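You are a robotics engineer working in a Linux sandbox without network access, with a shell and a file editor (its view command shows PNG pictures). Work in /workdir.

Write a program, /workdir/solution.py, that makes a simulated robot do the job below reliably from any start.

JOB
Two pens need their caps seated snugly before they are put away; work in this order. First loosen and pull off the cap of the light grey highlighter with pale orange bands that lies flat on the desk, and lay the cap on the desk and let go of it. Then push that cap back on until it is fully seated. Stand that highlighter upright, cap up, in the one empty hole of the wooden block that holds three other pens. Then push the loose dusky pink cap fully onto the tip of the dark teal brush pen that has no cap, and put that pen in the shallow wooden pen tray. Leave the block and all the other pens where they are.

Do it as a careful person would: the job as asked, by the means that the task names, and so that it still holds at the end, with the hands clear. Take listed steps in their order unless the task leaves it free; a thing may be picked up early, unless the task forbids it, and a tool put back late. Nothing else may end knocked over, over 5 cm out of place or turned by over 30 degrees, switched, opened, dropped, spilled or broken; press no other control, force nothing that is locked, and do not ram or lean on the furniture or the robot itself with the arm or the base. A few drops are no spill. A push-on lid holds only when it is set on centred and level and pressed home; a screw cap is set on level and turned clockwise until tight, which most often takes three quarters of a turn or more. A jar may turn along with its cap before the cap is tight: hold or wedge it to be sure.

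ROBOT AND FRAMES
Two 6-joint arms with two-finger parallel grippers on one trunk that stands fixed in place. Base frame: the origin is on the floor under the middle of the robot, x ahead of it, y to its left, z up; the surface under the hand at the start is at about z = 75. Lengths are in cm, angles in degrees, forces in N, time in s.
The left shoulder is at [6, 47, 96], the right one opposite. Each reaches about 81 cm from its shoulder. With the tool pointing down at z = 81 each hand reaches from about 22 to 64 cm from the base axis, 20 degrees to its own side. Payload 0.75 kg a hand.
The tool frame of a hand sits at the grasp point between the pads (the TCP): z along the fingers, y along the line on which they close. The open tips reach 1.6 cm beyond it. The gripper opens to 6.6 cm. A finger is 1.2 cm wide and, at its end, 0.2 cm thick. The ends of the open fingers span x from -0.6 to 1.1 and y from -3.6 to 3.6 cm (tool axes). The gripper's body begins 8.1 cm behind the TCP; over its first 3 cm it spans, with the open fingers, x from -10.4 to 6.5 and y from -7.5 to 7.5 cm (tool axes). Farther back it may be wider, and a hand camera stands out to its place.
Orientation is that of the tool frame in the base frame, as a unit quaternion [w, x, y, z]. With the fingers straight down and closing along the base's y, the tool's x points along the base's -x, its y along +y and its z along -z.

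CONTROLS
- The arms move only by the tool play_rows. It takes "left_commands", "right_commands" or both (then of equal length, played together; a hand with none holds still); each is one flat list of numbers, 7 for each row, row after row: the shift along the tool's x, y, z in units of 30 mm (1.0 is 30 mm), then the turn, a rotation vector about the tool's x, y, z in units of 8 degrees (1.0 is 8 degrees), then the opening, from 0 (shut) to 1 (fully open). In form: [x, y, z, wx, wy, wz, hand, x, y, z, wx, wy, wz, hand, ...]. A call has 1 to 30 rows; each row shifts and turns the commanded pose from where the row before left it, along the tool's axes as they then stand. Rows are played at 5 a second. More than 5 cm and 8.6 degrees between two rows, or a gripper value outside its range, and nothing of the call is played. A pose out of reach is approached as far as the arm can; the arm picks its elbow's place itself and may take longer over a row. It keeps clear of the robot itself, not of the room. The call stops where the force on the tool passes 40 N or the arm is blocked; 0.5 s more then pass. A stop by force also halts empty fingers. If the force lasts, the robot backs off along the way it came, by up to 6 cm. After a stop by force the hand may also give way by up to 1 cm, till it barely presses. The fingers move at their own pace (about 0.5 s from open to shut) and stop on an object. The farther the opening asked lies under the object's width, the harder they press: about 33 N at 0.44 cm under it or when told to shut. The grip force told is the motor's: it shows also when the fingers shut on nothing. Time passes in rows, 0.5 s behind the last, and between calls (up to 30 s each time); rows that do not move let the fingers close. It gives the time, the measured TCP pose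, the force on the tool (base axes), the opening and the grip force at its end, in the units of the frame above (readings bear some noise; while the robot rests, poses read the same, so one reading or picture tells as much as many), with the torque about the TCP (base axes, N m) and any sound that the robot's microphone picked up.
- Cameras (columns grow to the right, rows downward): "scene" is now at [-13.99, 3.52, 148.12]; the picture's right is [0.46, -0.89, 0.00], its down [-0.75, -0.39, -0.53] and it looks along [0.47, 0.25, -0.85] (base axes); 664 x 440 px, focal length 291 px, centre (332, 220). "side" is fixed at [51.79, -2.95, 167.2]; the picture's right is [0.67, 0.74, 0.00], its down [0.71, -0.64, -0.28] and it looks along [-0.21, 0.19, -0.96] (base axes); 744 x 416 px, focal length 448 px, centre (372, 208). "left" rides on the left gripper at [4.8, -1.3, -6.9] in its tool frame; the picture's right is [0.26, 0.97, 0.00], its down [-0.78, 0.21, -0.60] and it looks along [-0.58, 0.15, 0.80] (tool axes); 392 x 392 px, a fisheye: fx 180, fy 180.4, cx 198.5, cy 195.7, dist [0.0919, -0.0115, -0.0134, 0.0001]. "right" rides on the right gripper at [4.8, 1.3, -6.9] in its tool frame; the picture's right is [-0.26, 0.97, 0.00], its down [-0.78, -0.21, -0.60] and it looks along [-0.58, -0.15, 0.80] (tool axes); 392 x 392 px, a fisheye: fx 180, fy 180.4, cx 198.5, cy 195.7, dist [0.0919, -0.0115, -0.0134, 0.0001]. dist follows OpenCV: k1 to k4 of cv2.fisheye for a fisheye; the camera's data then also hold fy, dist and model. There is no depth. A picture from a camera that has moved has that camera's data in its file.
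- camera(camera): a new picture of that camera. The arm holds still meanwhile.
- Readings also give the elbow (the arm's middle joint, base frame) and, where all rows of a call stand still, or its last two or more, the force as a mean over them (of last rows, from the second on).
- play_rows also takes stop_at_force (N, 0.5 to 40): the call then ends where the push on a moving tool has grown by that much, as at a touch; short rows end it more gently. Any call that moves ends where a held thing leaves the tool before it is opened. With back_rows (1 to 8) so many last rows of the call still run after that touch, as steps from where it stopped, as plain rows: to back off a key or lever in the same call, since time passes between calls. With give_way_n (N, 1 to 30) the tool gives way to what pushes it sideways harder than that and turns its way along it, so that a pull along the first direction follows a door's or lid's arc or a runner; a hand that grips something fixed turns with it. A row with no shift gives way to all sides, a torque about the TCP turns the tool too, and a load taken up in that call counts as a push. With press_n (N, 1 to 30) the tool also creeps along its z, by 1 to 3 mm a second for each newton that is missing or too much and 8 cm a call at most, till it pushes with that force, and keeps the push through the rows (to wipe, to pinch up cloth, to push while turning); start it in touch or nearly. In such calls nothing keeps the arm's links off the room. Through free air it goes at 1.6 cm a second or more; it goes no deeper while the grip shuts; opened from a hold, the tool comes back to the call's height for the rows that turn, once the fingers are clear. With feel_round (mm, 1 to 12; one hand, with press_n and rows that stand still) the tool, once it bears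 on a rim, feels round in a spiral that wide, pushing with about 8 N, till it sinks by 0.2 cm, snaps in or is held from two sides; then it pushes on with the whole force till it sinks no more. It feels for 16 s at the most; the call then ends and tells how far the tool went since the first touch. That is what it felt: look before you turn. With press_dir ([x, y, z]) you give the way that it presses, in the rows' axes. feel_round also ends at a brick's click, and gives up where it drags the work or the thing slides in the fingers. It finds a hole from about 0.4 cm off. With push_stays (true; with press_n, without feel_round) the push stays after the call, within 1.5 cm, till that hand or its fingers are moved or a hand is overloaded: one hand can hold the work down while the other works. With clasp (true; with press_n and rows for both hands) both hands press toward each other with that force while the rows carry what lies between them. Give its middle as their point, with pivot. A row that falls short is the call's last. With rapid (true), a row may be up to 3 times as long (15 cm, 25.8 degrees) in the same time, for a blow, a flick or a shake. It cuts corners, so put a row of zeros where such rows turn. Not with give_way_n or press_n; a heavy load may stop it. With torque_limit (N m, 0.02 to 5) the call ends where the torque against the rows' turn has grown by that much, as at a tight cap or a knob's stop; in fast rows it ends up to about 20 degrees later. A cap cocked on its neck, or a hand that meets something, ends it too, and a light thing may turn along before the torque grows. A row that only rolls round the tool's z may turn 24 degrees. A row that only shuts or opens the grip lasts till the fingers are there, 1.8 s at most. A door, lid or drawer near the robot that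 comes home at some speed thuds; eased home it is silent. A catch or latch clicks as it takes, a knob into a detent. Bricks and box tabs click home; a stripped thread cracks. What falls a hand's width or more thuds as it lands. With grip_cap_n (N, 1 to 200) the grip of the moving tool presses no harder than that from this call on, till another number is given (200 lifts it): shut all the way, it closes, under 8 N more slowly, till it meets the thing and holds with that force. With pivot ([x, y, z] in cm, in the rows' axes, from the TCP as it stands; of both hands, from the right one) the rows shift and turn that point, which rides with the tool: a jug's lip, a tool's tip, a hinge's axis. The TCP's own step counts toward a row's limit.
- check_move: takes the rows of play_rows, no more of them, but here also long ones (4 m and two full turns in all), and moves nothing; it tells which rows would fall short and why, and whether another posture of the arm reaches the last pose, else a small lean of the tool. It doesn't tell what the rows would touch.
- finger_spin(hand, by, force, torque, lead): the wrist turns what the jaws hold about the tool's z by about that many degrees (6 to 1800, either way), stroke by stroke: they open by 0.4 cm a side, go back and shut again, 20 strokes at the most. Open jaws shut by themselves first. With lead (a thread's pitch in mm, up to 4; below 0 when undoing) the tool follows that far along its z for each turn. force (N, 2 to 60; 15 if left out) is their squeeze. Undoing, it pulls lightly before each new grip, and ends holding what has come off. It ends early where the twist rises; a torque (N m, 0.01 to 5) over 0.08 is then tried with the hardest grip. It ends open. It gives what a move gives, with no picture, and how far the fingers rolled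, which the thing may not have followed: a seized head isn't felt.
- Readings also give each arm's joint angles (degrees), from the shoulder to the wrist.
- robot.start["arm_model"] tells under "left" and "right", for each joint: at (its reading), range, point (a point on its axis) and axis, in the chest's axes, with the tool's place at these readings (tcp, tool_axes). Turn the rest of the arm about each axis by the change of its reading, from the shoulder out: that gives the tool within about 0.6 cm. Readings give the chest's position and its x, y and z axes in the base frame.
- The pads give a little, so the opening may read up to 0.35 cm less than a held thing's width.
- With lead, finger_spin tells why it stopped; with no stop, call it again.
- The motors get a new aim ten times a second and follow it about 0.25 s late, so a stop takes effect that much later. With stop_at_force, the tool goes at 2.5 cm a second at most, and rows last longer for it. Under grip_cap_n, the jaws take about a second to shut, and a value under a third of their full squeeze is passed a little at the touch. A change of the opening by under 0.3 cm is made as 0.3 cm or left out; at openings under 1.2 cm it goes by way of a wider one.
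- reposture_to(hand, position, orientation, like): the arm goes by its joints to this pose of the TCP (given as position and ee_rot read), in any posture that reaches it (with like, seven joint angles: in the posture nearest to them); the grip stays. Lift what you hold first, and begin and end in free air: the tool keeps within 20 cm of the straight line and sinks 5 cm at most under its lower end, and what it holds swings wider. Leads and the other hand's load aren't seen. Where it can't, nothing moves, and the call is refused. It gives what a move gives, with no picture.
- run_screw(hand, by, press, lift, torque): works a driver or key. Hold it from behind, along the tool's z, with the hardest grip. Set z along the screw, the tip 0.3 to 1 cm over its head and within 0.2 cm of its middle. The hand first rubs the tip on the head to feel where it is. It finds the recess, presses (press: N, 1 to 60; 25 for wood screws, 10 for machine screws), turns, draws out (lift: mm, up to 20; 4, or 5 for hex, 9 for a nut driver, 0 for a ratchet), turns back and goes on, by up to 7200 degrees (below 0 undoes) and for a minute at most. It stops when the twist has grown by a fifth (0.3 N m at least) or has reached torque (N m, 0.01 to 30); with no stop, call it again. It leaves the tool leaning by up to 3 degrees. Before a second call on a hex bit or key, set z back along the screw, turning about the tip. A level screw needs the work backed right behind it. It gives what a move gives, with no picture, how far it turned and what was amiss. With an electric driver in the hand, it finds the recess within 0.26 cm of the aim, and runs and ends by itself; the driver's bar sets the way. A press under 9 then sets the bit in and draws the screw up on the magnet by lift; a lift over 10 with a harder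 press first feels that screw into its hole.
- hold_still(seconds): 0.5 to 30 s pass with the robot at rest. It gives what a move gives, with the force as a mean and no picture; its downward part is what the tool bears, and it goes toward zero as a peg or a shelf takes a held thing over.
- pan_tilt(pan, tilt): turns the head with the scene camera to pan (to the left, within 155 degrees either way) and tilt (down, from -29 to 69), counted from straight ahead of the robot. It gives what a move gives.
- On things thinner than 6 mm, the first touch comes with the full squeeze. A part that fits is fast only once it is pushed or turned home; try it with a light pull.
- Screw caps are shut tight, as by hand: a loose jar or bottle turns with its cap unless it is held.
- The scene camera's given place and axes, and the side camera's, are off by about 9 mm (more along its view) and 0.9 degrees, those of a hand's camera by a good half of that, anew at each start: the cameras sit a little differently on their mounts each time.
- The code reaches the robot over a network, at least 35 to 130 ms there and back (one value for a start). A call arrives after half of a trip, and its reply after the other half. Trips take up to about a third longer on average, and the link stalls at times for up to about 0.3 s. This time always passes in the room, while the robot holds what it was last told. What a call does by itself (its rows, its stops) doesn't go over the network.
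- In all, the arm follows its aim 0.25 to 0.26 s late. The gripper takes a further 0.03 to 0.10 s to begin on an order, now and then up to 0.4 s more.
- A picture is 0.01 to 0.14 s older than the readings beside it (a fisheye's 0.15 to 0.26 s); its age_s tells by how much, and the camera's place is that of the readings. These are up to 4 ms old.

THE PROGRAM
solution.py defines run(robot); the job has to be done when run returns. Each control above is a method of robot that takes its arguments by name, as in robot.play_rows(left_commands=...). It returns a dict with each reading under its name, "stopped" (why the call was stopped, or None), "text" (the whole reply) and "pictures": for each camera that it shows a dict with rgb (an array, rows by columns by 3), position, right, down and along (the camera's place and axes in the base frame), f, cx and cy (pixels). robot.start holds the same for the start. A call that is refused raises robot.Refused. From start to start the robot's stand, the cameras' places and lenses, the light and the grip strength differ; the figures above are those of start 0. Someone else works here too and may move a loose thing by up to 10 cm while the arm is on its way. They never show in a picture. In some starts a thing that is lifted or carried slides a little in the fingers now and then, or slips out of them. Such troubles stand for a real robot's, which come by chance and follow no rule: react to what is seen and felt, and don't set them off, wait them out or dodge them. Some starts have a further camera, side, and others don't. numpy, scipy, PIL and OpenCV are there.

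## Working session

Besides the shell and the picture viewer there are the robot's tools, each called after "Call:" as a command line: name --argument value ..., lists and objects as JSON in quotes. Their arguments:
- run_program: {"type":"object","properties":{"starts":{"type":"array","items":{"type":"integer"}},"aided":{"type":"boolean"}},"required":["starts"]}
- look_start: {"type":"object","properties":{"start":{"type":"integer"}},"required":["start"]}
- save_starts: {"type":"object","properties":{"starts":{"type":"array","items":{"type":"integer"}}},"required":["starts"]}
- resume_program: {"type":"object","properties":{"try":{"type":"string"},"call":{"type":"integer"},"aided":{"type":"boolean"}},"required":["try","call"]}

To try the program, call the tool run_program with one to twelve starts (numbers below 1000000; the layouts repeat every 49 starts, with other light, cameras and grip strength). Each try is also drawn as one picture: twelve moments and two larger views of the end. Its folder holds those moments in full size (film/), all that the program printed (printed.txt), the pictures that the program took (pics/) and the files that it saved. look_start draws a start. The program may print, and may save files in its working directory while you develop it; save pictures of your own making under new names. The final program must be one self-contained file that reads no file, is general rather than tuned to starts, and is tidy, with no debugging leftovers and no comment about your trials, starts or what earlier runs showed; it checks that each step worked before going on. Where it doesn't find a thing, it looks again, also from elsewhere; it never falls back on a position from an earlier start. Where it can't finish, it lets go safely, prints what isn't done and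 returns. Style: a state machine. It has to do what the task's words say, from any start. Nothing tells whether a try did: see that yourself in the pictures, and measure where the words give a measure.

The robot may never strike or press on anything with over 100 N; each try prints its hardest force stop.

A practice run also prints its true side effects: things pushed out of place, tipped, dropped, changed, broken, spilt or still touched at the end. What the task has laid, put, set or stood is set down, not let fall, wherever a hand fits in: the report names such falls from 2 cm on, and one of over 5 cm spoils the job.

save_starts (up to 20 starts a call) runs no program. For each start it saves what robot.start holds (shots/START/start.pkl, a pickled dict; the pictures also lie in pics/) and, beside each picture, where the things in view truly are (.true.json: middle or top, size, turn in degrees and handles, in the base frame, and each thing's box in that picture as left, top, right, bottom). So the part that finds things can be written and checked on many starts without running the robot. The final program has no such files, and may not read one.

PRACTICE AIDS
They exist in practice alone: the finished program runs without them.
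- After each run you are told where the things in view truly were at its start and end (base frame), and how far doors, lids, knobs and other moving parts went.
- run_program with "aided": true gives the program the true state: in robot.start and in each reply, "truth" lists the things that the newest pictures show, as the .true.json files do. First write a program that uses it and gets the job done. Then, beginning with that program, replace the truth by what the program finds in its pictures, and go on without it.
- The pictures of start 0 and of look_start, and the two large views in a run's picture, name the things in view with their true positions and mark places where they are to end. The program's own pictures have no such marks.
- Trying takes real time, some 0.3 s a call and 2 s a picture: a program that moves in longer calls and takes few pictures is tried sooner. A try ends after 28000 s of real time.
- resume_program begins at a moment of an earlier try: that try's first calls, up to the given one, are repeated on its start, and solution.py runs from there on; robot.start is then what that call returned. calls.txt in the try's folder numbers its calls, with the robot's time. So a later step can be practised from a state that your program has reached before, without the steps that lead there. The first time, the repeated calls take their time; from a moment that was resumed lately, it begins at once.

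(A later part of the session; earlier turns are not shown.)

View /workdir/m.png

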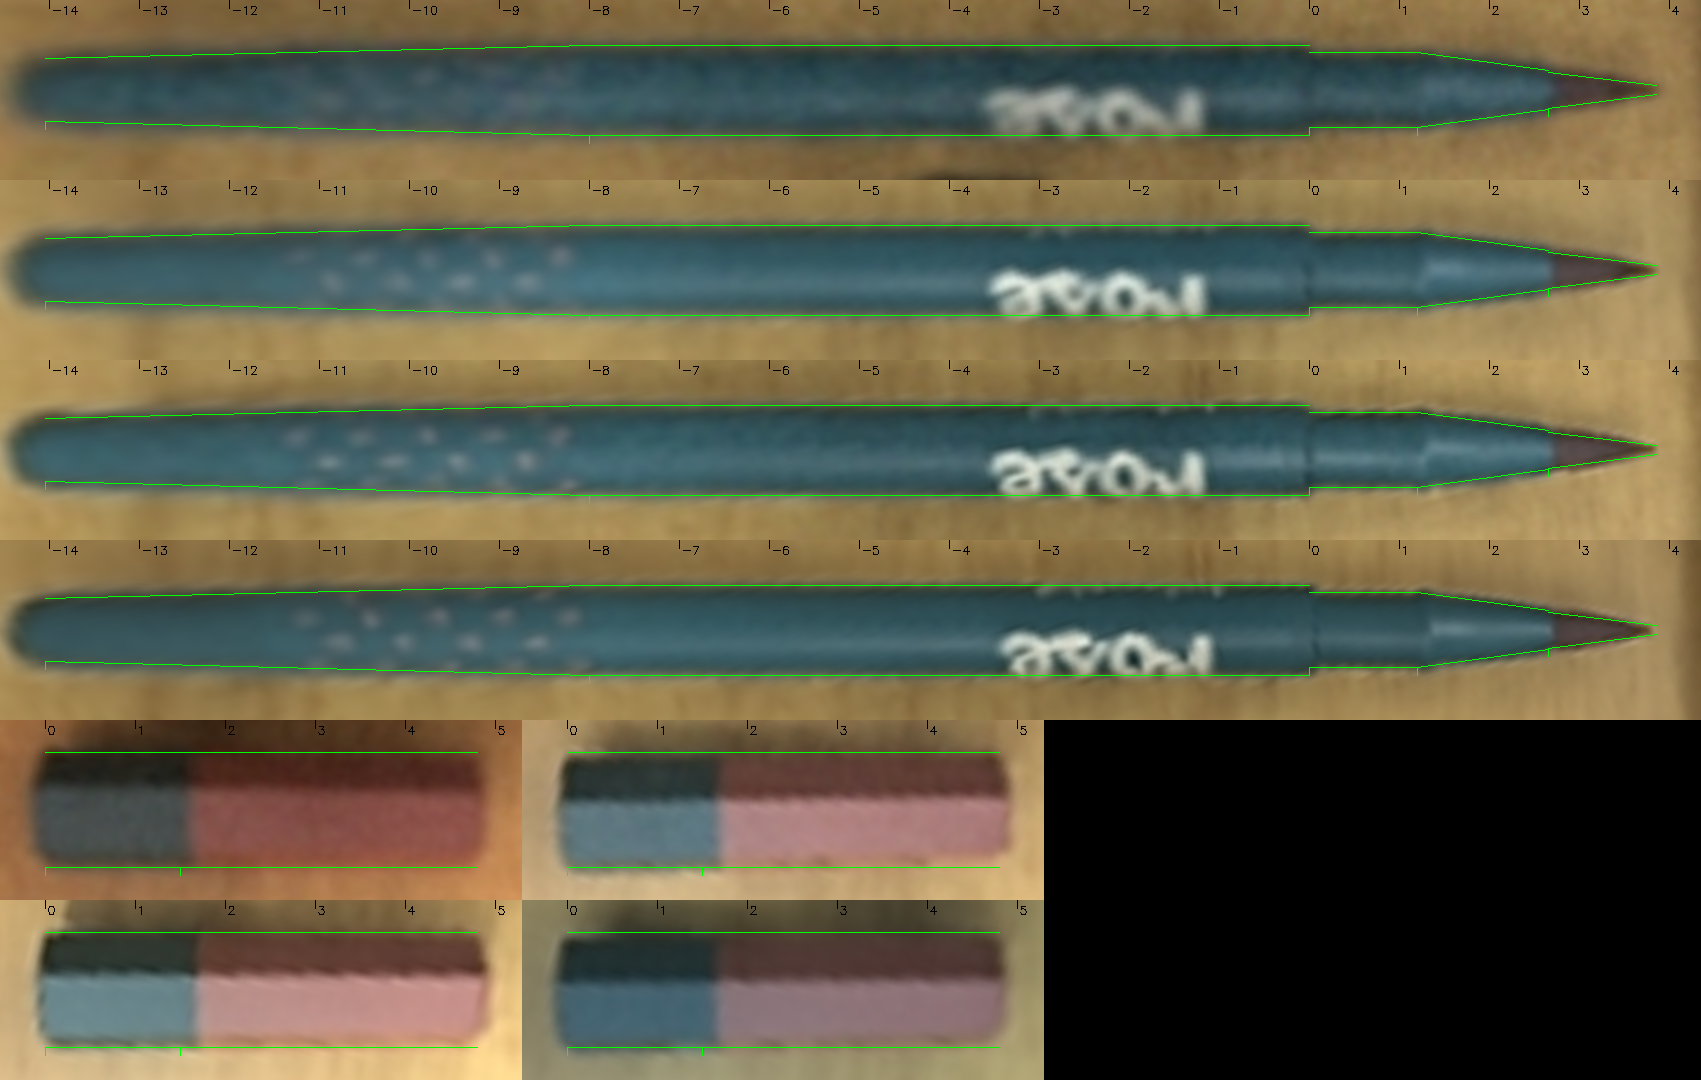

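```bash
cd /workdir/dev; ls -la; wc -l p_*.py; cat p_geom.py
```

```text
total 156
drwxr-xr-x 2 agent agent  4096 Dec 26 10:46 .
drwxr-xr-x 7 agent agent  4096 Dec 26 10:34 ..
-rw-r--r-- 1 agent agent   827 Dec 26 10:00 an1.py
-rw-r--r-- 1 agent agent   619 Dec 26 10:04 an2.py
-rw-r--r-- 1 agent agent   831 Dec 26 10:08 an3.py
-rw-r--r-- 1 agent agent   900 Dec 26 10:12 an4.py
-rw-r--r-- 1 agent agent   892 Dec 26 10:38 an5.py
-rw-r--r-- 1 agent agent  2618 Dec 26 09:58 base.py
-rw-r--r-- 1 agent agent  1528 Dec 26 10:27 dbg.py
-rw-r--r-- 1 agent agent  1451 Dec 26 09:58 e1.py
-rw-r--r-- 1 agent agent  1320 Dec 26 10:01 e2.py
-rw-r--r-- 1 agent agent  2841 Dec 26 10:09 e3.py
-rw-r--r-- 1 agent agent  1375 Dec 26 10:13 e4.py
-rw-r--r-- 1 agent agent  3863 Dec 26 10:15 e5.py
-rw-r--r-- 1 agent agent  1704 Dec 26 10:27 e6.py
-rw-r--r-- 1 agent agent  2812 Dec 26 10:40 e7.py
-rw-r--r-- 1 agent agent  6127 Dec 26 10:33 fing.pkl
-rw-r--r-- 1 agent agent  2277 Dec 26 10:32 fing.py
-rw-r--r-- 1 agent agent   653 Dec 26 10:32 fing2.py
-rw-r--r-- 1 agent agent  2869 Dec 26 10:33 fing3.py
-rw-r--r-- 1 agent agent  1611 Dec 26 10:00 kin.py
-rw-r--r-- 1 agent agent  4498 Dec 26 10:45 lib.py
-rw-r--r-- 1 agent agent   738 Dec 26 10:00 mont.py
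-rw-r--r-- 1 agent agent 10791 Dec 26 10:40 p_arm.py
-rw-r--r-- 1 agent agent  6215 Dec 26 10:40 p_geom.py
-rw-r--r-- 1 agent agent 10383 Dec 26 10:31 p_see.py
-rw-r--r-- 1 agent agent  4252 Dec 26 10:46 p_shape.py
-rw-r--r-- 1 agent agent   890 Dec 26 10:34 t1.py
-rw-r--r-- 1 agent agent  5774 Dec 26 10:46 t2.out
-rw-r--r-- 1 agent agent  1984 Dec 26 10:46 t2.py
  234 p_arm.py
  168 p_geom.py
  193 p_see.py
   74 p_shape.py
  669 total
import numpy as np
import cv2
from scipy import ndimage
from scipy.optimize import least_squares
from scipy.spatial.transform import Rotation

SIDES = ("left", "right")
EX, EY, UP = np.eye(3)
PINCH = np.array([0.35, 0.0, 1.15])  # where a rod's axis passes between the fingertips, in the tool's frame
rad = np.radians


def norm(v):
    return float(np.linalg.norm(v))


def unit(v):
    v = np.asarray(v, float)
    return v / (np.linalg.norm(v, axis=-1, keepdims=True) + 1e-12)


def across(v, axis):
    """The part of v that is square to the unit vector axis."""
    return v - axis * (v @ axis)


def heading(degrees):
    return np.array([np.cos(rad(degrees)), np.sin(rad(degrees)), 0.0])


def angle_between(a, b):
    return float(np.degrees(np.arccos(np.clip(unit(a) @ unit(b), -1, 1))))


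def rotation(vector):
    return cv2.Rodrigues(np.asarray(vector, float))[0]


def rotation_vector(matrix):
    return Rotation.from_matrix(matrix).as_rotvec()


def turning(a, b):
    """The smallest rotation that takes direction a to direction b."""
    return rotation(unit(np.cross(a, b)) * rad(angle_between(a, b)))


class Pose:
    """A place p and an orientation R."""

    def __init__(self, p, R):
        self.p, self.R = np.array(p, float), np.array(R, float)

    def __mul__(self, other):
        return Pose(self.point(other.p), self.R @ other.R)

    def inverse(self):
        return Pose(-self.R.T @ self.p, self.R.T)

    def point(self, local):
        return np.asarray(local, float) @ self.R.T + self.p

    def local(self, point):
        return (np.asarray(point, float) - self.p) @ self.R

    def shifted(self, by):
        return Pose(self.p + by, self.R)

    def turned(self, by, about):
        return Pose(about + by @ (self.p - about), by @ self.R)

    def towards(self, other, share):
        turn = rotation_vector(self.R.T @ other.R)
        return Pose(self.p + share * (other.p - self.p), self.R @ rotation(share * turn))

    def gap(self, other):
        """Distance in cm and in degrees."""
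        return norm(other.p - self.p), np.degrees(norm(rotation_vector(self.R.T @ other.R)))


HERE = Pose(np.zeros(3), np.eye(3))


class Chain:
    """Kinematics of one arm, in the base frame."""

    WEIGHTS = np.array([1, 1, 1, 20, 20, 20.0])

    def __init__(self, start, side):
        model = start["arm_model"][side]
        chest = Pose(start["chest position"], np.array(start["chest axes"], float).T)
        self.used = [i for i, axis in enumerate(model["axis"]) if norm(axis) > 0.5]
        self.at = rad(np.array(model["at"])[self.used])
        self.limits = rad(np.array(model["range"])[self.used])
        self.points = chest.point(np.array(model["point"])[self.used])
        self.axes = unit(np.array(model["axis"])[self.used] @ chest.R.T)
        axes = Rotation.from_matrix(np.array(model["tool_axes"]).T).as_matrix()
        self.tool = chest * Pose(model["tcp"], axes)

    def links(self, q):
        """The tool's pose, and a point on and the axis of every joint."""
        R, t, points, axes = np.eye(3), np.zeros(3), [], []
        for axis, point, turn in zip(self.axes, self.points, q - self.at):
            points.append(R @ point + t)
            axes.append(R @ axis)
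            step = rotation(axis * turn)
            t, R = t + R @ (point - step @ point), R @ step
        return Pose(t, R) * self.tool, np.array(points), np.array(axes)

    def pose(self, q):
        return self.links(q)[0]

    def jacobian(self, q):
        pose, points, axes = self.links(q)
        return pose, np.vstack([np.cross(axes, pose.p - points).T, axes.T])

    def solve(self, goal, q):
        """Joint angles for a pose, iterated from q, and what is left of the error."""
        q = np.array(q, float)
        for _ in range(40):
            pose, J = self.jacobian(q)
            error = np.r_[goal.p - pose.p, rotation_vector(goal.R @ pose.R.T)] * self.WEIGHTS
            if norm(error) < 1e-3:
                break
            J = J * self.WEIGHTS[:, None]
            step = np.linalg.solve(J.T @ J + np.eye(6) * min(4.0, error @ error + 1e-3), J.T @ error)
            q += step * min(1.0, 0.5 / np.abs(step).max())
        return q, norm(error)

    def posture(self, goal):
        """The elbow-up, wrist-down joint angles for a pose, or None where it is out of reach."""
        shoulder, wrist = self.points[1], goal.point(self.tool.local(self.points[4]))
        out, was = wrist - shoulder, self.points[4] - shoulder
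        if norm(out) > norm(self.points[2] - shoulder) + norm(self.points[4] - self.points[2]):
            return None
        swing = np.arctan2(np.cross(was, out)[2], was[:2] @ out[:2]) * self.axes[0][2]
        q = np.array([self.at[0] + swing, rad(30), rad(70), 0.0, rad(60), 0.0])
        turn = self.pose(q).R.T @ goal.R
        q[5] = np.arctan2(turn[1, 0] - turn[0, 1], turn[0, 0] + turn[1, 1]) * np.sign(self.axes[5] @ self.tool.R[:, 2])
        q, error = self.solve(goal, q)
        if q[4] < 0:
            q, error = self.solve(goal, q * [1, 1, 1, 1, -1, 1] + [0, 0, 0, np.pi, 0, np.pi])
        return (q + np.pi) % (2 * np.pi) - np.pi if error < 0.05 else None

    def margin(self, q):
        """Degrees left to the nearest joint limit, stretched elbow or straight wrist."""
        if q is None:
            return -90.0
        to_limits = min((q - self.limits[:, 0]).min(), (self.limits[:, 1] - q).min())
        return float(np.degrees(min(to_limits, q[2] - rad(22), q[4] - rad(15))))


def grasp_frame(axis, approach, lean):
    """Tool axes for holding a rod whose axis points to the camera's side, that end leading by lean degrees."""
    approach = unit(across(np.asarray(approach, float), axis))
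    z = np.cos(rad(lean)) * approach + np.sin(rad(lean)) * axis
    x = np.cos(rad(lean)) * axis - np.sin(rad(lean)) * approach
    return np.column_stack([x, np.cross(z, x), z])


def camera_pose(picture):
    axes = np.array([picture["right"], picture["down"], picture["along"]], float).T
    return Pose(picture["position"], Rotation.from_matrix(axes).as_matrix())


def level(place, degrees):
    """A pose that is only turned about the vertical."""
    return Pose(place, rotation(UP * rad(degrees)))
```

```bash
cd /workdir/dev; cat p_arm.py
```

```text
# ---------------------------------------------------------------- moving

DESK = 75.0
STICTION = rad([0.12, 0.95, 0.35, 0.12, 0.2, 0.12])
STIFFNESS = 100 * np.array([110, 200, 200, 55, 55, 55.0])  # N cm per radian
FINGER_BALLS = np.array([(0.35, 0.2, 1.1, 0.55), (0.2, 0.7, -0.5, 1.0), (0, 1.2, -2.2, 1.4), (0, 1.8, -4.6, 2.0)])
HAND_BALLS = np.array([(0, -5.5, -9.5, 2.3), (0, 0, -9.5, 2.3), (0, 5.5, -9.5, 2.3), (4.8, 0, -8.8, 2.8),
                       (-5.5, 0, -10, 1.6), (-9.0, 0, -9.5, 1.7), (0, 0, -14, 4.0)])
OWN_STAND = (Pose([-15, 0, 42], np.eye(3)), np.array([30, 70, 42.0]))


class Trouble(Exception):
    """A step did not work out."""


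class Arm:
    """One arm: what it reads, what it was last told, and what it holds."""

    def __init__(self, start, side):
        self.side, self.chain = side, Chain(start, side)
        self.outward = EY if side == "left" else -EY
        self.read(start)
        self.aim = self.q.copy()
        self.learnt = np.zeros((2, 6))
        self.opening = 1.0
        self.bias = HERE  # where the hand truly is, seen from where it is read
        self.mount = self.pose.inverse() * camera_pose(start["pictures"][side])
        self.load = None

    @property
    def hand(self):
        return self.pose * self.bias

    def read(self, reply):
        side = self.side
        w, x, y, z = reply[side + "_ee_rot"]
        self.pose = Pose(reply[side + "_position"], Rotation.from_quat([x, y, z, w]).as_matrix())
        self.q = self.chain.solve(self.pose, rad(np.array(reply[side + "_joint angles"])[self.chain.used]))[0]
        self.width = reply[side + "_gripper_width"]

    def balls(self, q, width=None):
        """Balls (x, y, z, radius) that cover the forearm, the hand and what it holds."""
        pose, points, _ = self.chain.links(q)
        fingers = FINGER_BALLS + [0, (self.width if width is None else width) / 2, 0, 0]
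        own = np.vstack([fingers, fingers * [1, -1, 1, 1], HAND_BALLS])
        if self.load:
            own = np.vstack([own, self.load.balls(self.load.hold)])
        forearm = np.c_[np.linspace(points[4], points[2], 6), np.full(6, 4.0)]
        return np.vstack([np.c_[pose.point(own[:, :3]), own[:, 3]], forearm])

    def rows(self, aims):
        """Rows of play_rows that take the commanded pose through these joint angles."""
        rows, pose = [], self.chain.pose(self.aim)
        for q in aims:
            following = self.chain.pose(q)
            step = pose.inverse() * following
            rows.append([*(step.p / 3.0), *(np.degrees(rotation_vector(step.R)) / 8.0), self.opening])
            pose = following
        return rows

    def line(self, q, goal):
        """Joint angles along the straight way from q to a pose as read."""
        start, path = self.chain.pose(q), [q]
        far, turn = start.gap(goal)
        count = int(max(far / 1.5, turn / 5.0)) + 1
        for k in range(1, count + 1):
            q, error = self.chain.solve(start.towards(goal, k / count), path[-1])
            if error > 0.1 or self.chain.margin(q) < -10:
                raise Trouble(f"the {self.side} arm cannot reach that far")
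            path.append(q)
        return path

    def band(self, q):
        """How far the command must lie under and over each joint's angle before the joint gives."""
        points = self.chain.links(q)[1]
        load = norm((points[4] - points[1])[:2]) - 31.0
        band = np.array([-STICTION, STICTION]) + self.learnt
        band[:, 1] -= load * rad([0.055, 0.028])
        return band

    def rest(self, q, push=(0, 0, 0)):
        """The command under which the joints stay at q while the hand exerts a force."""
        return q + self.band(q).mean(axis=0) + np.asarray(push) @ self.chain.jacobian(q)[1][:3] / STIFFNESS

    def aims_along(self, path):
        """Commands that lead each joint by its friction, so that it follows the path."""
        aims = []
        for before, q in zip(path, path[1:]):
            low, high = self.band(q)
            aims.append(q + low + (high - low) * np.clip(0.5 + (q - before) / rad(0.08), 0, 1))
        return aims

    def learn(self, path):
        """Adjusts the friction band by how far the joints fell short of a path's end."""
        short = np.clip(path[-1] - self.q, -rad(0.8), rad(0.8))
        for joint, (last, whole) in enumerate(zip(path[-1] - path[-2], path[-1] - path[0])):
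            if joint not in (1, 2):
                self.learnt[:, joint] += 0.35 * short[joint]
            elif abs(last) > rad(0.04):
                stuck = abs(whole) > rad(0.1) and abs(self.q[joint] - path[0][joint]) < 0.35 * abs(whole)
                self.learnt[int(last > 0), joint] += 0.6 * short[joint] + stuck * np.sign(last) * rad(0.12)
        middle, half = self.learnt.mean(axis=0), (self.learnt[1] - self.learnt[0]) / 2
        self.learnt = middle + np.outer([-1, 1], np.clip(half, -0.5 * STICTION, STICTION))


def ball_gap(some, others):
    return float((np.linalg.norm(some[:, None, :3] - others[:, :3], axis=2) - some[:, 3:] - others[:, 3]).min())


def box_gap(balls, pose, half):
    out = np.abs(pose.local(balls[:, :3])) - half
    return float((np.linalg.norm(np.maximum(out, 0), axis=1) + np.minimum(out.max(1), 0) - balls[:, 3]).min())


def height(balls):
    return float((balls[:, 2] - balls[:, 3]).min()) - DESK


class Rig:
    """Moves the arms by their readings, making up for friction and give in the joints."""

    def __init__(self, robot):
        self.robot = robot
        self.left, self.right = self.arms = [Arm(robot.start, side) for side in SIDES]
        self.boxes = {"stand": OWN_STAND}
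        self.sounds = ""

    def other(self, arm):
        return self.right if arm is self.left else self.left

    def read(self, reply):
        for arm in self.arms:
            arm.read(reply)
        self.sounds += "".join(line for line in reply["text"].splitlines() if line.startswith("heard"))
        return reply

    def room(self, balls):
        return min(box_gap(balls, *box) for box in self.boxes.values())

    def play(self, aims):
        """Plays lists of commanded joint angles, {arm: aims}."""
        count = max(len(path) for path in aims.values())
        aims = {arm: [arm.aim] + list(path) + [path[-1]] * (count - len(path)) for arm, path in aims.items()}
        fine = {arm: [] for arm in aims}
        for k in range(count):
            gaps = [arm.chain.pose(path[k]).gap(arm.chain.pose(path[k + 1])) for arm, path in aims.items()]
            parts = int(max(max(far / 3.0, turn / 7.0) for far, turn in gaps)) + 1
            for arm, path in aims.items():
                fine[arm] += list(np.linspace(path[k], path[k + 1], parts + 1)[1:])
        for first in range(0, len(next(iter(fine.values()))), 30):
            commands = {arm.side + "_commands": np.ravel(arm.rows(path[first:first + 30])).tolist()
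                        for arm, path in fine.items()}
            reply = self.read(self.robot.play_rows(**commands))
            for arm, path in fine.items():
                arm.aim = arm.q.copy() if reply["stopped"] else path[first:first + 30][-1]
            if reply["stopped"]:
                raise Trouble(f"a move was stopped: {reply['stopped']}")
            for arm in self.arms:
                if arm.load and arm.width < 0.4:
                    raise Trouble(f"the {arm.load.name} slipped out of the fingers")

    def follow(self, paths, free=True):
        """Follows paths of joint angles, {arm: path}, and ends with the joints unloaded."""
        aims = {}
        for arm, path in paths.items():
            lead = arm.aims_along(path)
            aims[arm] = lead + [lead[-1], lead[-1], arm.rest(path[-1])]
        self.play(aims)
        if free:
            for arm, path in paths.items():
                arm.learn(path)

    def move(self, goals, within=0.3, tries=1, free=True):
        """Moves hands straight to poses, {arm: pose}, and corrects until they are read within so many cm."""
        for _ in range(tries):
            self.follow({arm: arm.line(arm.q, goal * arm.bias.inverse()) for arm, goal in goals.items()}, free)
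            goals = {arm: goal for arm, goal in goals.items()
                     if norm(arm.hand.point(PINCH) - goal.point(PINCH)) > within}
            if not goals:
                break

    def travel(self, arm, goal):
        """Takes a hand to a distant pose, on the lowest way that stays clear of everything."""
        end = arm.chain.posture(goal)
        if end is None:
            raise Trouble(f"the {arm.side} arm cannot reach that far")
        other = self.other(arm).balls(self.other(arm).q)

        def leeway(q):
            balls = arm.balls(q)
            return [min(self.room(balls), 3.0), min(ball_gap(balls, other), 3.0), min(height(balls), 5.0)]

        needed, ways = np.minimum(leeway(arm.q), leeway(end)), []
        for lift, aside in ((0, 0), (5, 0), (10, 0), (5, 8), (16, 0), (12, 10), (22, 0), (20, 16)):
            by = lift * UP + aside * arm.outward
            try:
                out, back = arm.line(arm.q, arm.pose.shifted(by)), arm.line(end, goal.shifted(by))
            except Trouble:
                continue
            count = int(np.abs(back[-1] - out[-1]).max() / rad(6)) + 2
            path = out[:-1] + list(np.linspace(out[-1], back[-1], count)) + back[-2::-1]
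            ways.append((float((np.min([leeway(q) for q in path], axis=0) - needed).min()), path))
            if ways[-1][0] > -0.3:
                break
        shortfall, path = max(ways, key=lambda way: way[0], default=(-9, None))
        if shortfall < -2.0:
            raise Trouble(f"the {arm.side} arm has no clear way")
        arm.bias = HERE
        self.follow({arm: path})

    def grip(self, arm, width):
        arm.opening = float(np.clip(width / 6.6, 0, 1))
        self.play({arm: [arm.aim] * 4})

    def touch_down(self, arm, goal, deepest):
        """Lowers a hand through a pose till it rests on something. Tells whether it met anything."""
        for below in np.arange(goal.p[2] - arm.hand.p[2] + 0.6, deepest + 0.6, 0.6):
            aim = goal.shifted(-below * UP)
            self.move({arm: aim}, free=False)
            if arm.hand.p[2] - aim.p[2] > 0.65:
                self.play({arm: [arm.rest(arm.q)]})
                return True
        return False

    def squeeze(self, pushes, forces, sound):
        """Both hands stay in place and exert a growing force, {arm: direction}, till a sound is heard."""
        stay, self.sounds = {arm: arm.q.copy() for arm in pushes}, ""
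        for force in forces:
            self.play({arm: [arm.rest(stay[arm], force * way)] * 3 for arm, way in pushes.items()})
            if sound in self.sounds:
                break
        return sound in self.sounds
```

```bash
cd /workdir/dev; cat p_see.py; cat p_shape.py
```

```text
# ---------------------------------------------------------------- seeing

def colour_features(rgb):
    """Logarithmic redness, blueness and brightness: their differences do not depend on the light."""
    r, g, b = np.moveaxis(np.log(np.asarray(rgb, np.float32) + 14), -1, 0)
    return np.stack([1.3 * (r - g), b - g, 0.15 * (r + g + b)], axis=-1)


def likeness(seen, expected):
    """From 0 to 1: how well the colour step over an edge agrees with the expected one."""
    size = (expected ** 2).sum(-1)
    along = (seen * expected).sum(-1) / size
    aside = (seen ** 2).sum(-1) / size - along ** 2
    return np.exp(-2.0 * np.log(np.maximum(along, 1e-3)) ** 2 - 5.0 * aside)


class Body:
    """A pose that is to be estimated, in its parent's frame, and how far it may be off (cm and degrees)."""

    def __init__(self, pose, slack, parent=None):
        self.prior, self.pose, self.parent = pose, pose, parent
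        self.slack = np.maximum(np.r_[slack[:3], rad(slack[3:])], 1e-4)

    def place(self):
        return self.parent.place() * self.pose if self.parent else self.pose

    def line(self):
        return [self] + (self.parent.line() if self.parent else [])

    def offset(self):
        change = self.prior.inverse() * self.pose
        return np.r_[change.p, rotation_vector(change.R)]


class View:
    """One picture, with its lens and the body of its camera."""

    def __init__(self, picture, camera):
        self.camera, self.rgb = camera, picture["rgb"]
        self.focal = np.array([picture["f"], picture.get("fy", picture["f"])], np.float32)
        self.centre = np.array([picture["cx"], picture["cy"]], np.float32) - 0.5
        self.fisheye = picture.get("dist") if picture.get("model") == "fisheye" else None
        self.features = colour_features(cv2.GaussianBlur(self.rgb.astype(np.float32), (0, 0), 0.6))
        rows, columns = self.rgb.shape[:2]
        self.clear = np.zeros((rows, columns), np.float32)
        self.clear[2:-2, 2:-2] = 1
        if self.fisheye is not None:
            self.clear *= np.hypot(*(np.mgrid[:rows, :columns] - self.centre[::-1, None, None])) < 0.53 * rows

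    def project(self, points):
        """Pixels of points in the camera's frame."""
        flat, ahead = points[..., :2], points[..., 2:]
        if self.fisheye is None:
            return flat / np.maximum(ahead, 1e-3) * self.focal + self.centre
        off = np.sqrt((flat ** 2).sum(-1, keepdims=True)) + 1e-6
        angle = np.arctan2(off, ahead)
        square = np.minimum(angle * angle, 1.7)
        k1, k2, k3, k4 = self.fisheye
        bent = angle * (1 + square * (k1 + square * (k2 + square * (k3 + square * k4))))
        return flat * (bent / off) * self.focal + self.centre

    def pixels(self, points):
        return self.project(self.camera.place().local(points))

    @staticmethod
    def sample(image, pixels):
        """Values of an image at pixels that come as an array of three axes."""
        return cv2.remap(image, pixels.astype(np.float32), None, cv2.INTER_LINEAR)

    def hide(self, polygon, margin=2):
        """Leaves out what lies behind a polygon of pixels."""
        corners = [np.round(np.clip(polygon, -2000, 2000)).astype(np.int32)]
        cv2.fillPoly(self.clear, corners, 0)
        cv2.polylines(self.clear, corners, True, 0, margin)

    def trace(self, shape, places, turns):
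        """A shape's edge points at many poses: in its own frame, as pixels, their outward normals, probe depths."""
        camera = self.camera.place()
        places, turns = camera.local(places).astype(np.float32), (camera.R.T @ turns).astype(np.float32)
        own, tangents = shape.edges(-np.einsum("ki,kij->kj", places, turns))
        points = own @ turns.transpose(0, 2, 1) + places[:, None]
        pixels = self.project(points)
        along = unit(self.project(points + 0.05 * tangents @ turns.transpose(0, 2, 1)) - pixels)
        depths = np.maximum(shape.depth * self.focal[0] / np.linalg.norm(points, axis=-1), 1.2)
        return own, pixels, along[..., ::-1] * np.float32([1, -1]), depths

    def agreement(self, shape, places, turns):
        """For many poses, how well each edge point shows, and whether it is in sight."""
        _, pixels, normals, depths = self.trace(shape, places, turns)
        inner, outer = pixels - normals * depths[..., None], pixels + normals * depths[..., None]
        clear = self.sample(self.clear, inner) * self.sample(self.clear, outer)
        step = self.sample(self.features, inner) - self.sample(self.features, outer)
        return shape.likeness(step) * clear, clear

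    def score(self, shape, places, turns):
        """For many poses, the share of a shape's outline that shows."""
        good, clear = self.agreement(shape, places, turns)
        return good @ shape.weight / (0.75 * clear @ shape.weight + 0.25 * shape.weight.sum())

    def rate(self, shape, pose):
        return float(self.score(shape, pose.p[None], pose.R[None])[0])

    def measure(self, shape, pose, reach):
        """Finds a shape's edges near a pose: points in the base frame, normals, offsets in pixels, weights."""
        own, pixels, normals, depths = (part[0] for part in self.trace(shape, pose.p[None], pose.R[None]))
        offsets = np.arange(-reach, reach + 0.1, 0.5)
        line = pixels[:, None] + normals[:, None] * offsets[:, None]
        span = (normals * np.minimum(depths, 2.5)[:, None])[:, None]
        step = self.sample(self.features, line - span) - self.sample(self.features, line + span)
        clear = self.sample(self.clear, line - span) * self.sample(self.clear, line + span)
        good = shape.likeness(step.transpose(1, 0, 2)).T * clear
        best = np.argmax(good * np.exp(-0.5 * (offsets / reach) ** 2), axis=1)
        rows = np.arange(len(best))
        fine = offsets[best, None] + np.arange(-2.5, 2.6, 0.5)
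        profile = self.sample(self.rgb.astype(np.float32), pixels[:, None] + normals[:, None] * fine[..., None])
        fall = (np.diff(profile, axis=1) * (profile[:, -1:] - profile[:, :1])).sum(-1)
        fall = np.maximum(fall - 0.3 * fall.max(axis=1, keepdims=True), 0) + 1e-6
        found = (fall * (fine[:, 1:] - 0.25)).sum(1) / fall.sum(1)
        return pose.point(own), normals, found, good[rows, best] * shape.weight


def climb(view, shape, body, seeds=None, pull=0.015, keep=24):
    """Local maxima of a shape's score over the body's slack, the best first: (score, pose in the parent)."""
    chance = np.random.default_rng(0)
    base = body.parent.place() * body.prior if body.parent else body.prior

    def rated(offsets):
        turns = base.R @ Rotation.from_rotvec(offsets[:, 3:]).as_matrix()
        scores = [view.score(shape, base.point(offsets[k:k + 2000, :3]), turns[k:k + 2000])
                  for k in range(0, len(offsets), 2000)]
        return np.concatenate(scores) - pull * ((offsets / body.slack) ** 2).sum(1)

    if seeds is None:
        seeds = np.vstack([body.offset(), chance.normal(size=(1500, 6)) * body.slack])
    best = seeds[np.argsort(-rated(seeds))[:keep]]
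    stride = np.minimum(body.slack, [1.5, 0.4, 0.5, 0.05, 0.08, 0.08])
    for size in np.geomspace(1.0, 0.08, 12):
        tried = best[:, None] + chance.normal(size=(len(best), 14, 6)) * stride * size * chance.uniform(
            size=(len(best), 14, 6))
        tried[:, 0] = best
        scores = rated(tried.reshape(-1, 6)).reshape(len(best), -1)
        best, scores = tried[np.arange(len(best)), scores.argmax(1)], scores.max(1)
    return [(float(scores[k]), body.prior * Pose(best[k, :3], rotation(best[k, 3:]))) for k in np.argsort(-scores)]


def fit(sights, reaches=(6, 5, 4, 3, 2.5, 2, 2)):
    """Moves bodies until the outlines lie on the edges in the pictures. Sights are (view, shape, body)."""
    bodies = list({id(b): b for view, _, body in sights for b in body.line() + view.camera.line()}.values())
    for reach in reaches:
        rows, errors, weights = [], [], []
        for view, shape, body in sights:
            points, normals, found, good = view.measure(shape, body.place(), reach)
            slope = np.stack([((view.pixels(points + 0.01 * e) - view.pixels(points)) * normals).sum(1) / 0.01
                              for e in np.eye(3)], axis=1)
            row = np.zeros((len(points), len(bodies), 6))
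            for sign, line in ((1, body.line()), (-1, view.camera.line())):
                for link in line:
                    place = link.place()
                    row[:, bodies.index(link)] += sign * np.hstack(
                        [slope @ place.R, np.cross(points - place.p, slope) @ place.R])
            rows.append(row.reshape(len(points), -1)), errors.append(found), weights.append(good)
        J, errors, weights = np.vstack(rows), np.concatenate(errors), np.concatenate(weights)
        stiffness = np.concatenate([body.slack for body in bodies]) ** -2.0
        offsets, step = np.concatenate([body.offset() for body in bodies]), np.zeros(J.shape[1])
        for scale in (reach, reach / 2, reach / 3, reach / 4):
            w = weights / (1 + ((errors - J @ step) / scale) ** 2) ** 2
            step = np.linalg.solve(J.T @ (J * w[:, None]) + np.diag(stiffness), J.T @ (w * errors) - stiffness * offsets)
        for body, change in zip(bodies, step.reshape(-1, 6)):
            body.pose = body.pose * Pose(change[:3], rotation(change[3:]))


class Outline:
    """Straight edges (start, end, inner colour, outer colour, probe depth); the inner side is on the right."""

    def __init__(self, edges, spacing=0.4):
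        rows = []
        for start, end, inner, outer, depth in edges:
            start, end = np.array(start, float), np.array(end, float)
            count = max(int(norm(end - start) / spacing), 2)
            rows += [(start + (end - start) * (k + 0.5) / count, unit(end - start), inner, outer, depth)
                     for k in range(count)]
        self.points, self.tangents, inner, outer, self.depth = (np.array(part, np.float32) for part in zip(*rows))
        self.contrast = colour_features(inner) - colour_features(outer)
        self.weight = np.ones(len(rows), np.float32)

    def likeness(self, step):
        return likeness(step, self.contrast)

    def edges(self, eyes):
        size = (len(eyes), *self.points.shape)
        return np.broadcast_to(self.points, size), np.broadcast_to(self.tangents, size)


WOOD, GREY, ORANGE, SLATE = (190, 150, 85), (125, 138, 150), (222, 150, 95), (70, 86, 96)
TEAL, PINK, NIB = (32, 62, 66), (112, 66, 64), (85, 55, 48)


class Fingers(Outline):
    """The silhouette of both fingertips in the tool's frame."""

    CORNERS = np.array([(1.46, 1.56, -1.5), (0.83, 0.26, 1.6), (0.83, 0, 1.6), (-0.13, 0, 1.6), (-1.98, 0.51, -3.5)])

    def __init__(self, width):
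        edges = []
        for sign in (1, -1):
            corners = (self.CORNERS + [0, width / 2, 0]) * [1, sign, 1]
            for first in (0, 2, 3):
                edges.append((*corners[first:first + 2][::-sign], (0, 0, 0), WOOD, 0.12))
        super().__init__(edges, 0.3)

    def likeness(self, step):
        return np.clip(-step[..., 2] / 0.35 - 0.25, 0, 1)


class Rod:
    """A round thing along x, made of pieces (from x, to x, radius there, radius here, colour).

    A pen has its origin at its shoulder and a cap at its mouth, so that both have one pose when the cap is seated.
    """

    def __init__(self, name, pieces):
        self.name, self.pieces = name, pieces
        self.back, self.front = pieces[0][0], pieces[-1][1]
        self.middle, self.radius = (self.back + self.front) / 2, max(piece[2] for piece in pieces)
        rows = []  # x, radius, angle from the eye, slope or None for a ring, facing, colours, depth, weight
        for k, (start, end, first, last, colour) in enumerate(pieces):
            count = max(round((end - start) / (0.35 if end > -4 else 0.6)), 1)
            for share in (np.arange(count) + 0.5) / count:
                radius = first + share * (last - first)
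                rows += [(start + share * (end - start), radius, side * 90, (last - first) / (end - start), 0,
                          colour, WOOD, min(0.6 * radius, 0.25), 1.0) for side in (1, -1)]
            beyond = pieces[k + 1][4] if k + 1 < len(pieces) else WOOD
            depth = min(0.25, 0.45 * min(piece[1] - piece[0] for piece in pieces[k:k + 2]))
            for turn in (-25, 25):
                rows.append((end, last, turn, 0, 2 if beyond is WOOD else 1, colour, beyond, depth, 2.0))
        rows += [(self.back, pieces[0][2], turn, 0, -2, pieces[0][4], WOOD, 0.25, 2.0) for turn in (-25, 25)]
        rows = [row for row in rows if norm(colour_features(row[5]) - colour_features(row[6])) > 0.35]
        self.x, self.r, turn, self.slope, self.facing, inner, outer, self.depth, self.weight = (
            np.array(part, np.float32) for part in zip(*rows))
        self.turn, self.contrast = rad(turn), colour_features(inner) - colour_features(outer)

    def likeness(self, step):
        return likeness(step, self.contrast)

    def edges(self, eyes):
        ring = self.facing != 0
        far = np.hypot(eyes[:, 1], eyes[:, 2])[:, None]
        end_on = (np.abs(self.facing) == 2) & ((eyes[:, :1] - self.x) * self.facing > 0)
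        turn = np.where(ring, self.turn + np.pi * end_on, self.turn * (1 - np.minimum(self.r / far, 0.5) / 1.57))
        turn = (turn + np.arctan2(eyes[:, 2], eyes[:, 1])[:, None]).astype(np.float32)
        cos, sin, zero = np.cos(turn), np.sin(turn), np.zeros_like(turn)
        around = np.stack([zero, -sin, cos], -1) * (np.sign(self.facing) * (1 - 2 * end_on))[..., None]
        lengthwise = np.stack([zero + 1, self.slope * cos, self.slope * sin], -1) * -np.sign(self.turn)[:, None]
        return (np.stack([self.x + zero, self.r * cos, self.r * sin], -1),
                np.where(ring[:, None], around, lengthwise).astype(np.float32))


MARKER_BARREL = [(-10.0, -9.4, 0.48, 0.54, GREY), (-9.4, -2.75, 0.54, 0.55, GREY), (-2.75, -2.13, 0.55, 0.55, ORANGE),
                 (-2.13, -1.81, 0.55, 0.55, GREY), (-1.81, -1.19, 0.55, 0.55, ORANGE), (-1.19, -0.87, 0.55, 0.55, GREY),
                 (-0.87, -0.25, 0.55, 0.55, ORANGE), (-0.25, 0.0, 0.55, 0.55, GREY)]
MARKER_TIP = [(0.0, 0.9, 0.44, 0.42, GREY), (0.9, 1.75, 0.42, 0.27, GREY), (1.75, 2.35, 0.18, 0.18, WOOD)]
MARKER_CAP = [(0.0, 3.6, 0.55, 0.55, SLATE)]
BRUSH_BARREL = [(-14.05, -8.0, 0.35, 0.5, TEAL), (-8.0, 0.0, 0.5, 0.5, TEAL)]
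BRUSH_TIP = [(0.0, 1.2, 0.42, 0.42, TEAL), (1.2, 2.65, 0.42, 0.22, TEAL), (2.65, 3.85, 0.2, 0.05, NIB)]
BRUSH_CAP = [(0.0, 1.5, 0.64, 0.64, TEAL), (1.5, 4.8, 0.64, 0.64, PINK)]
```

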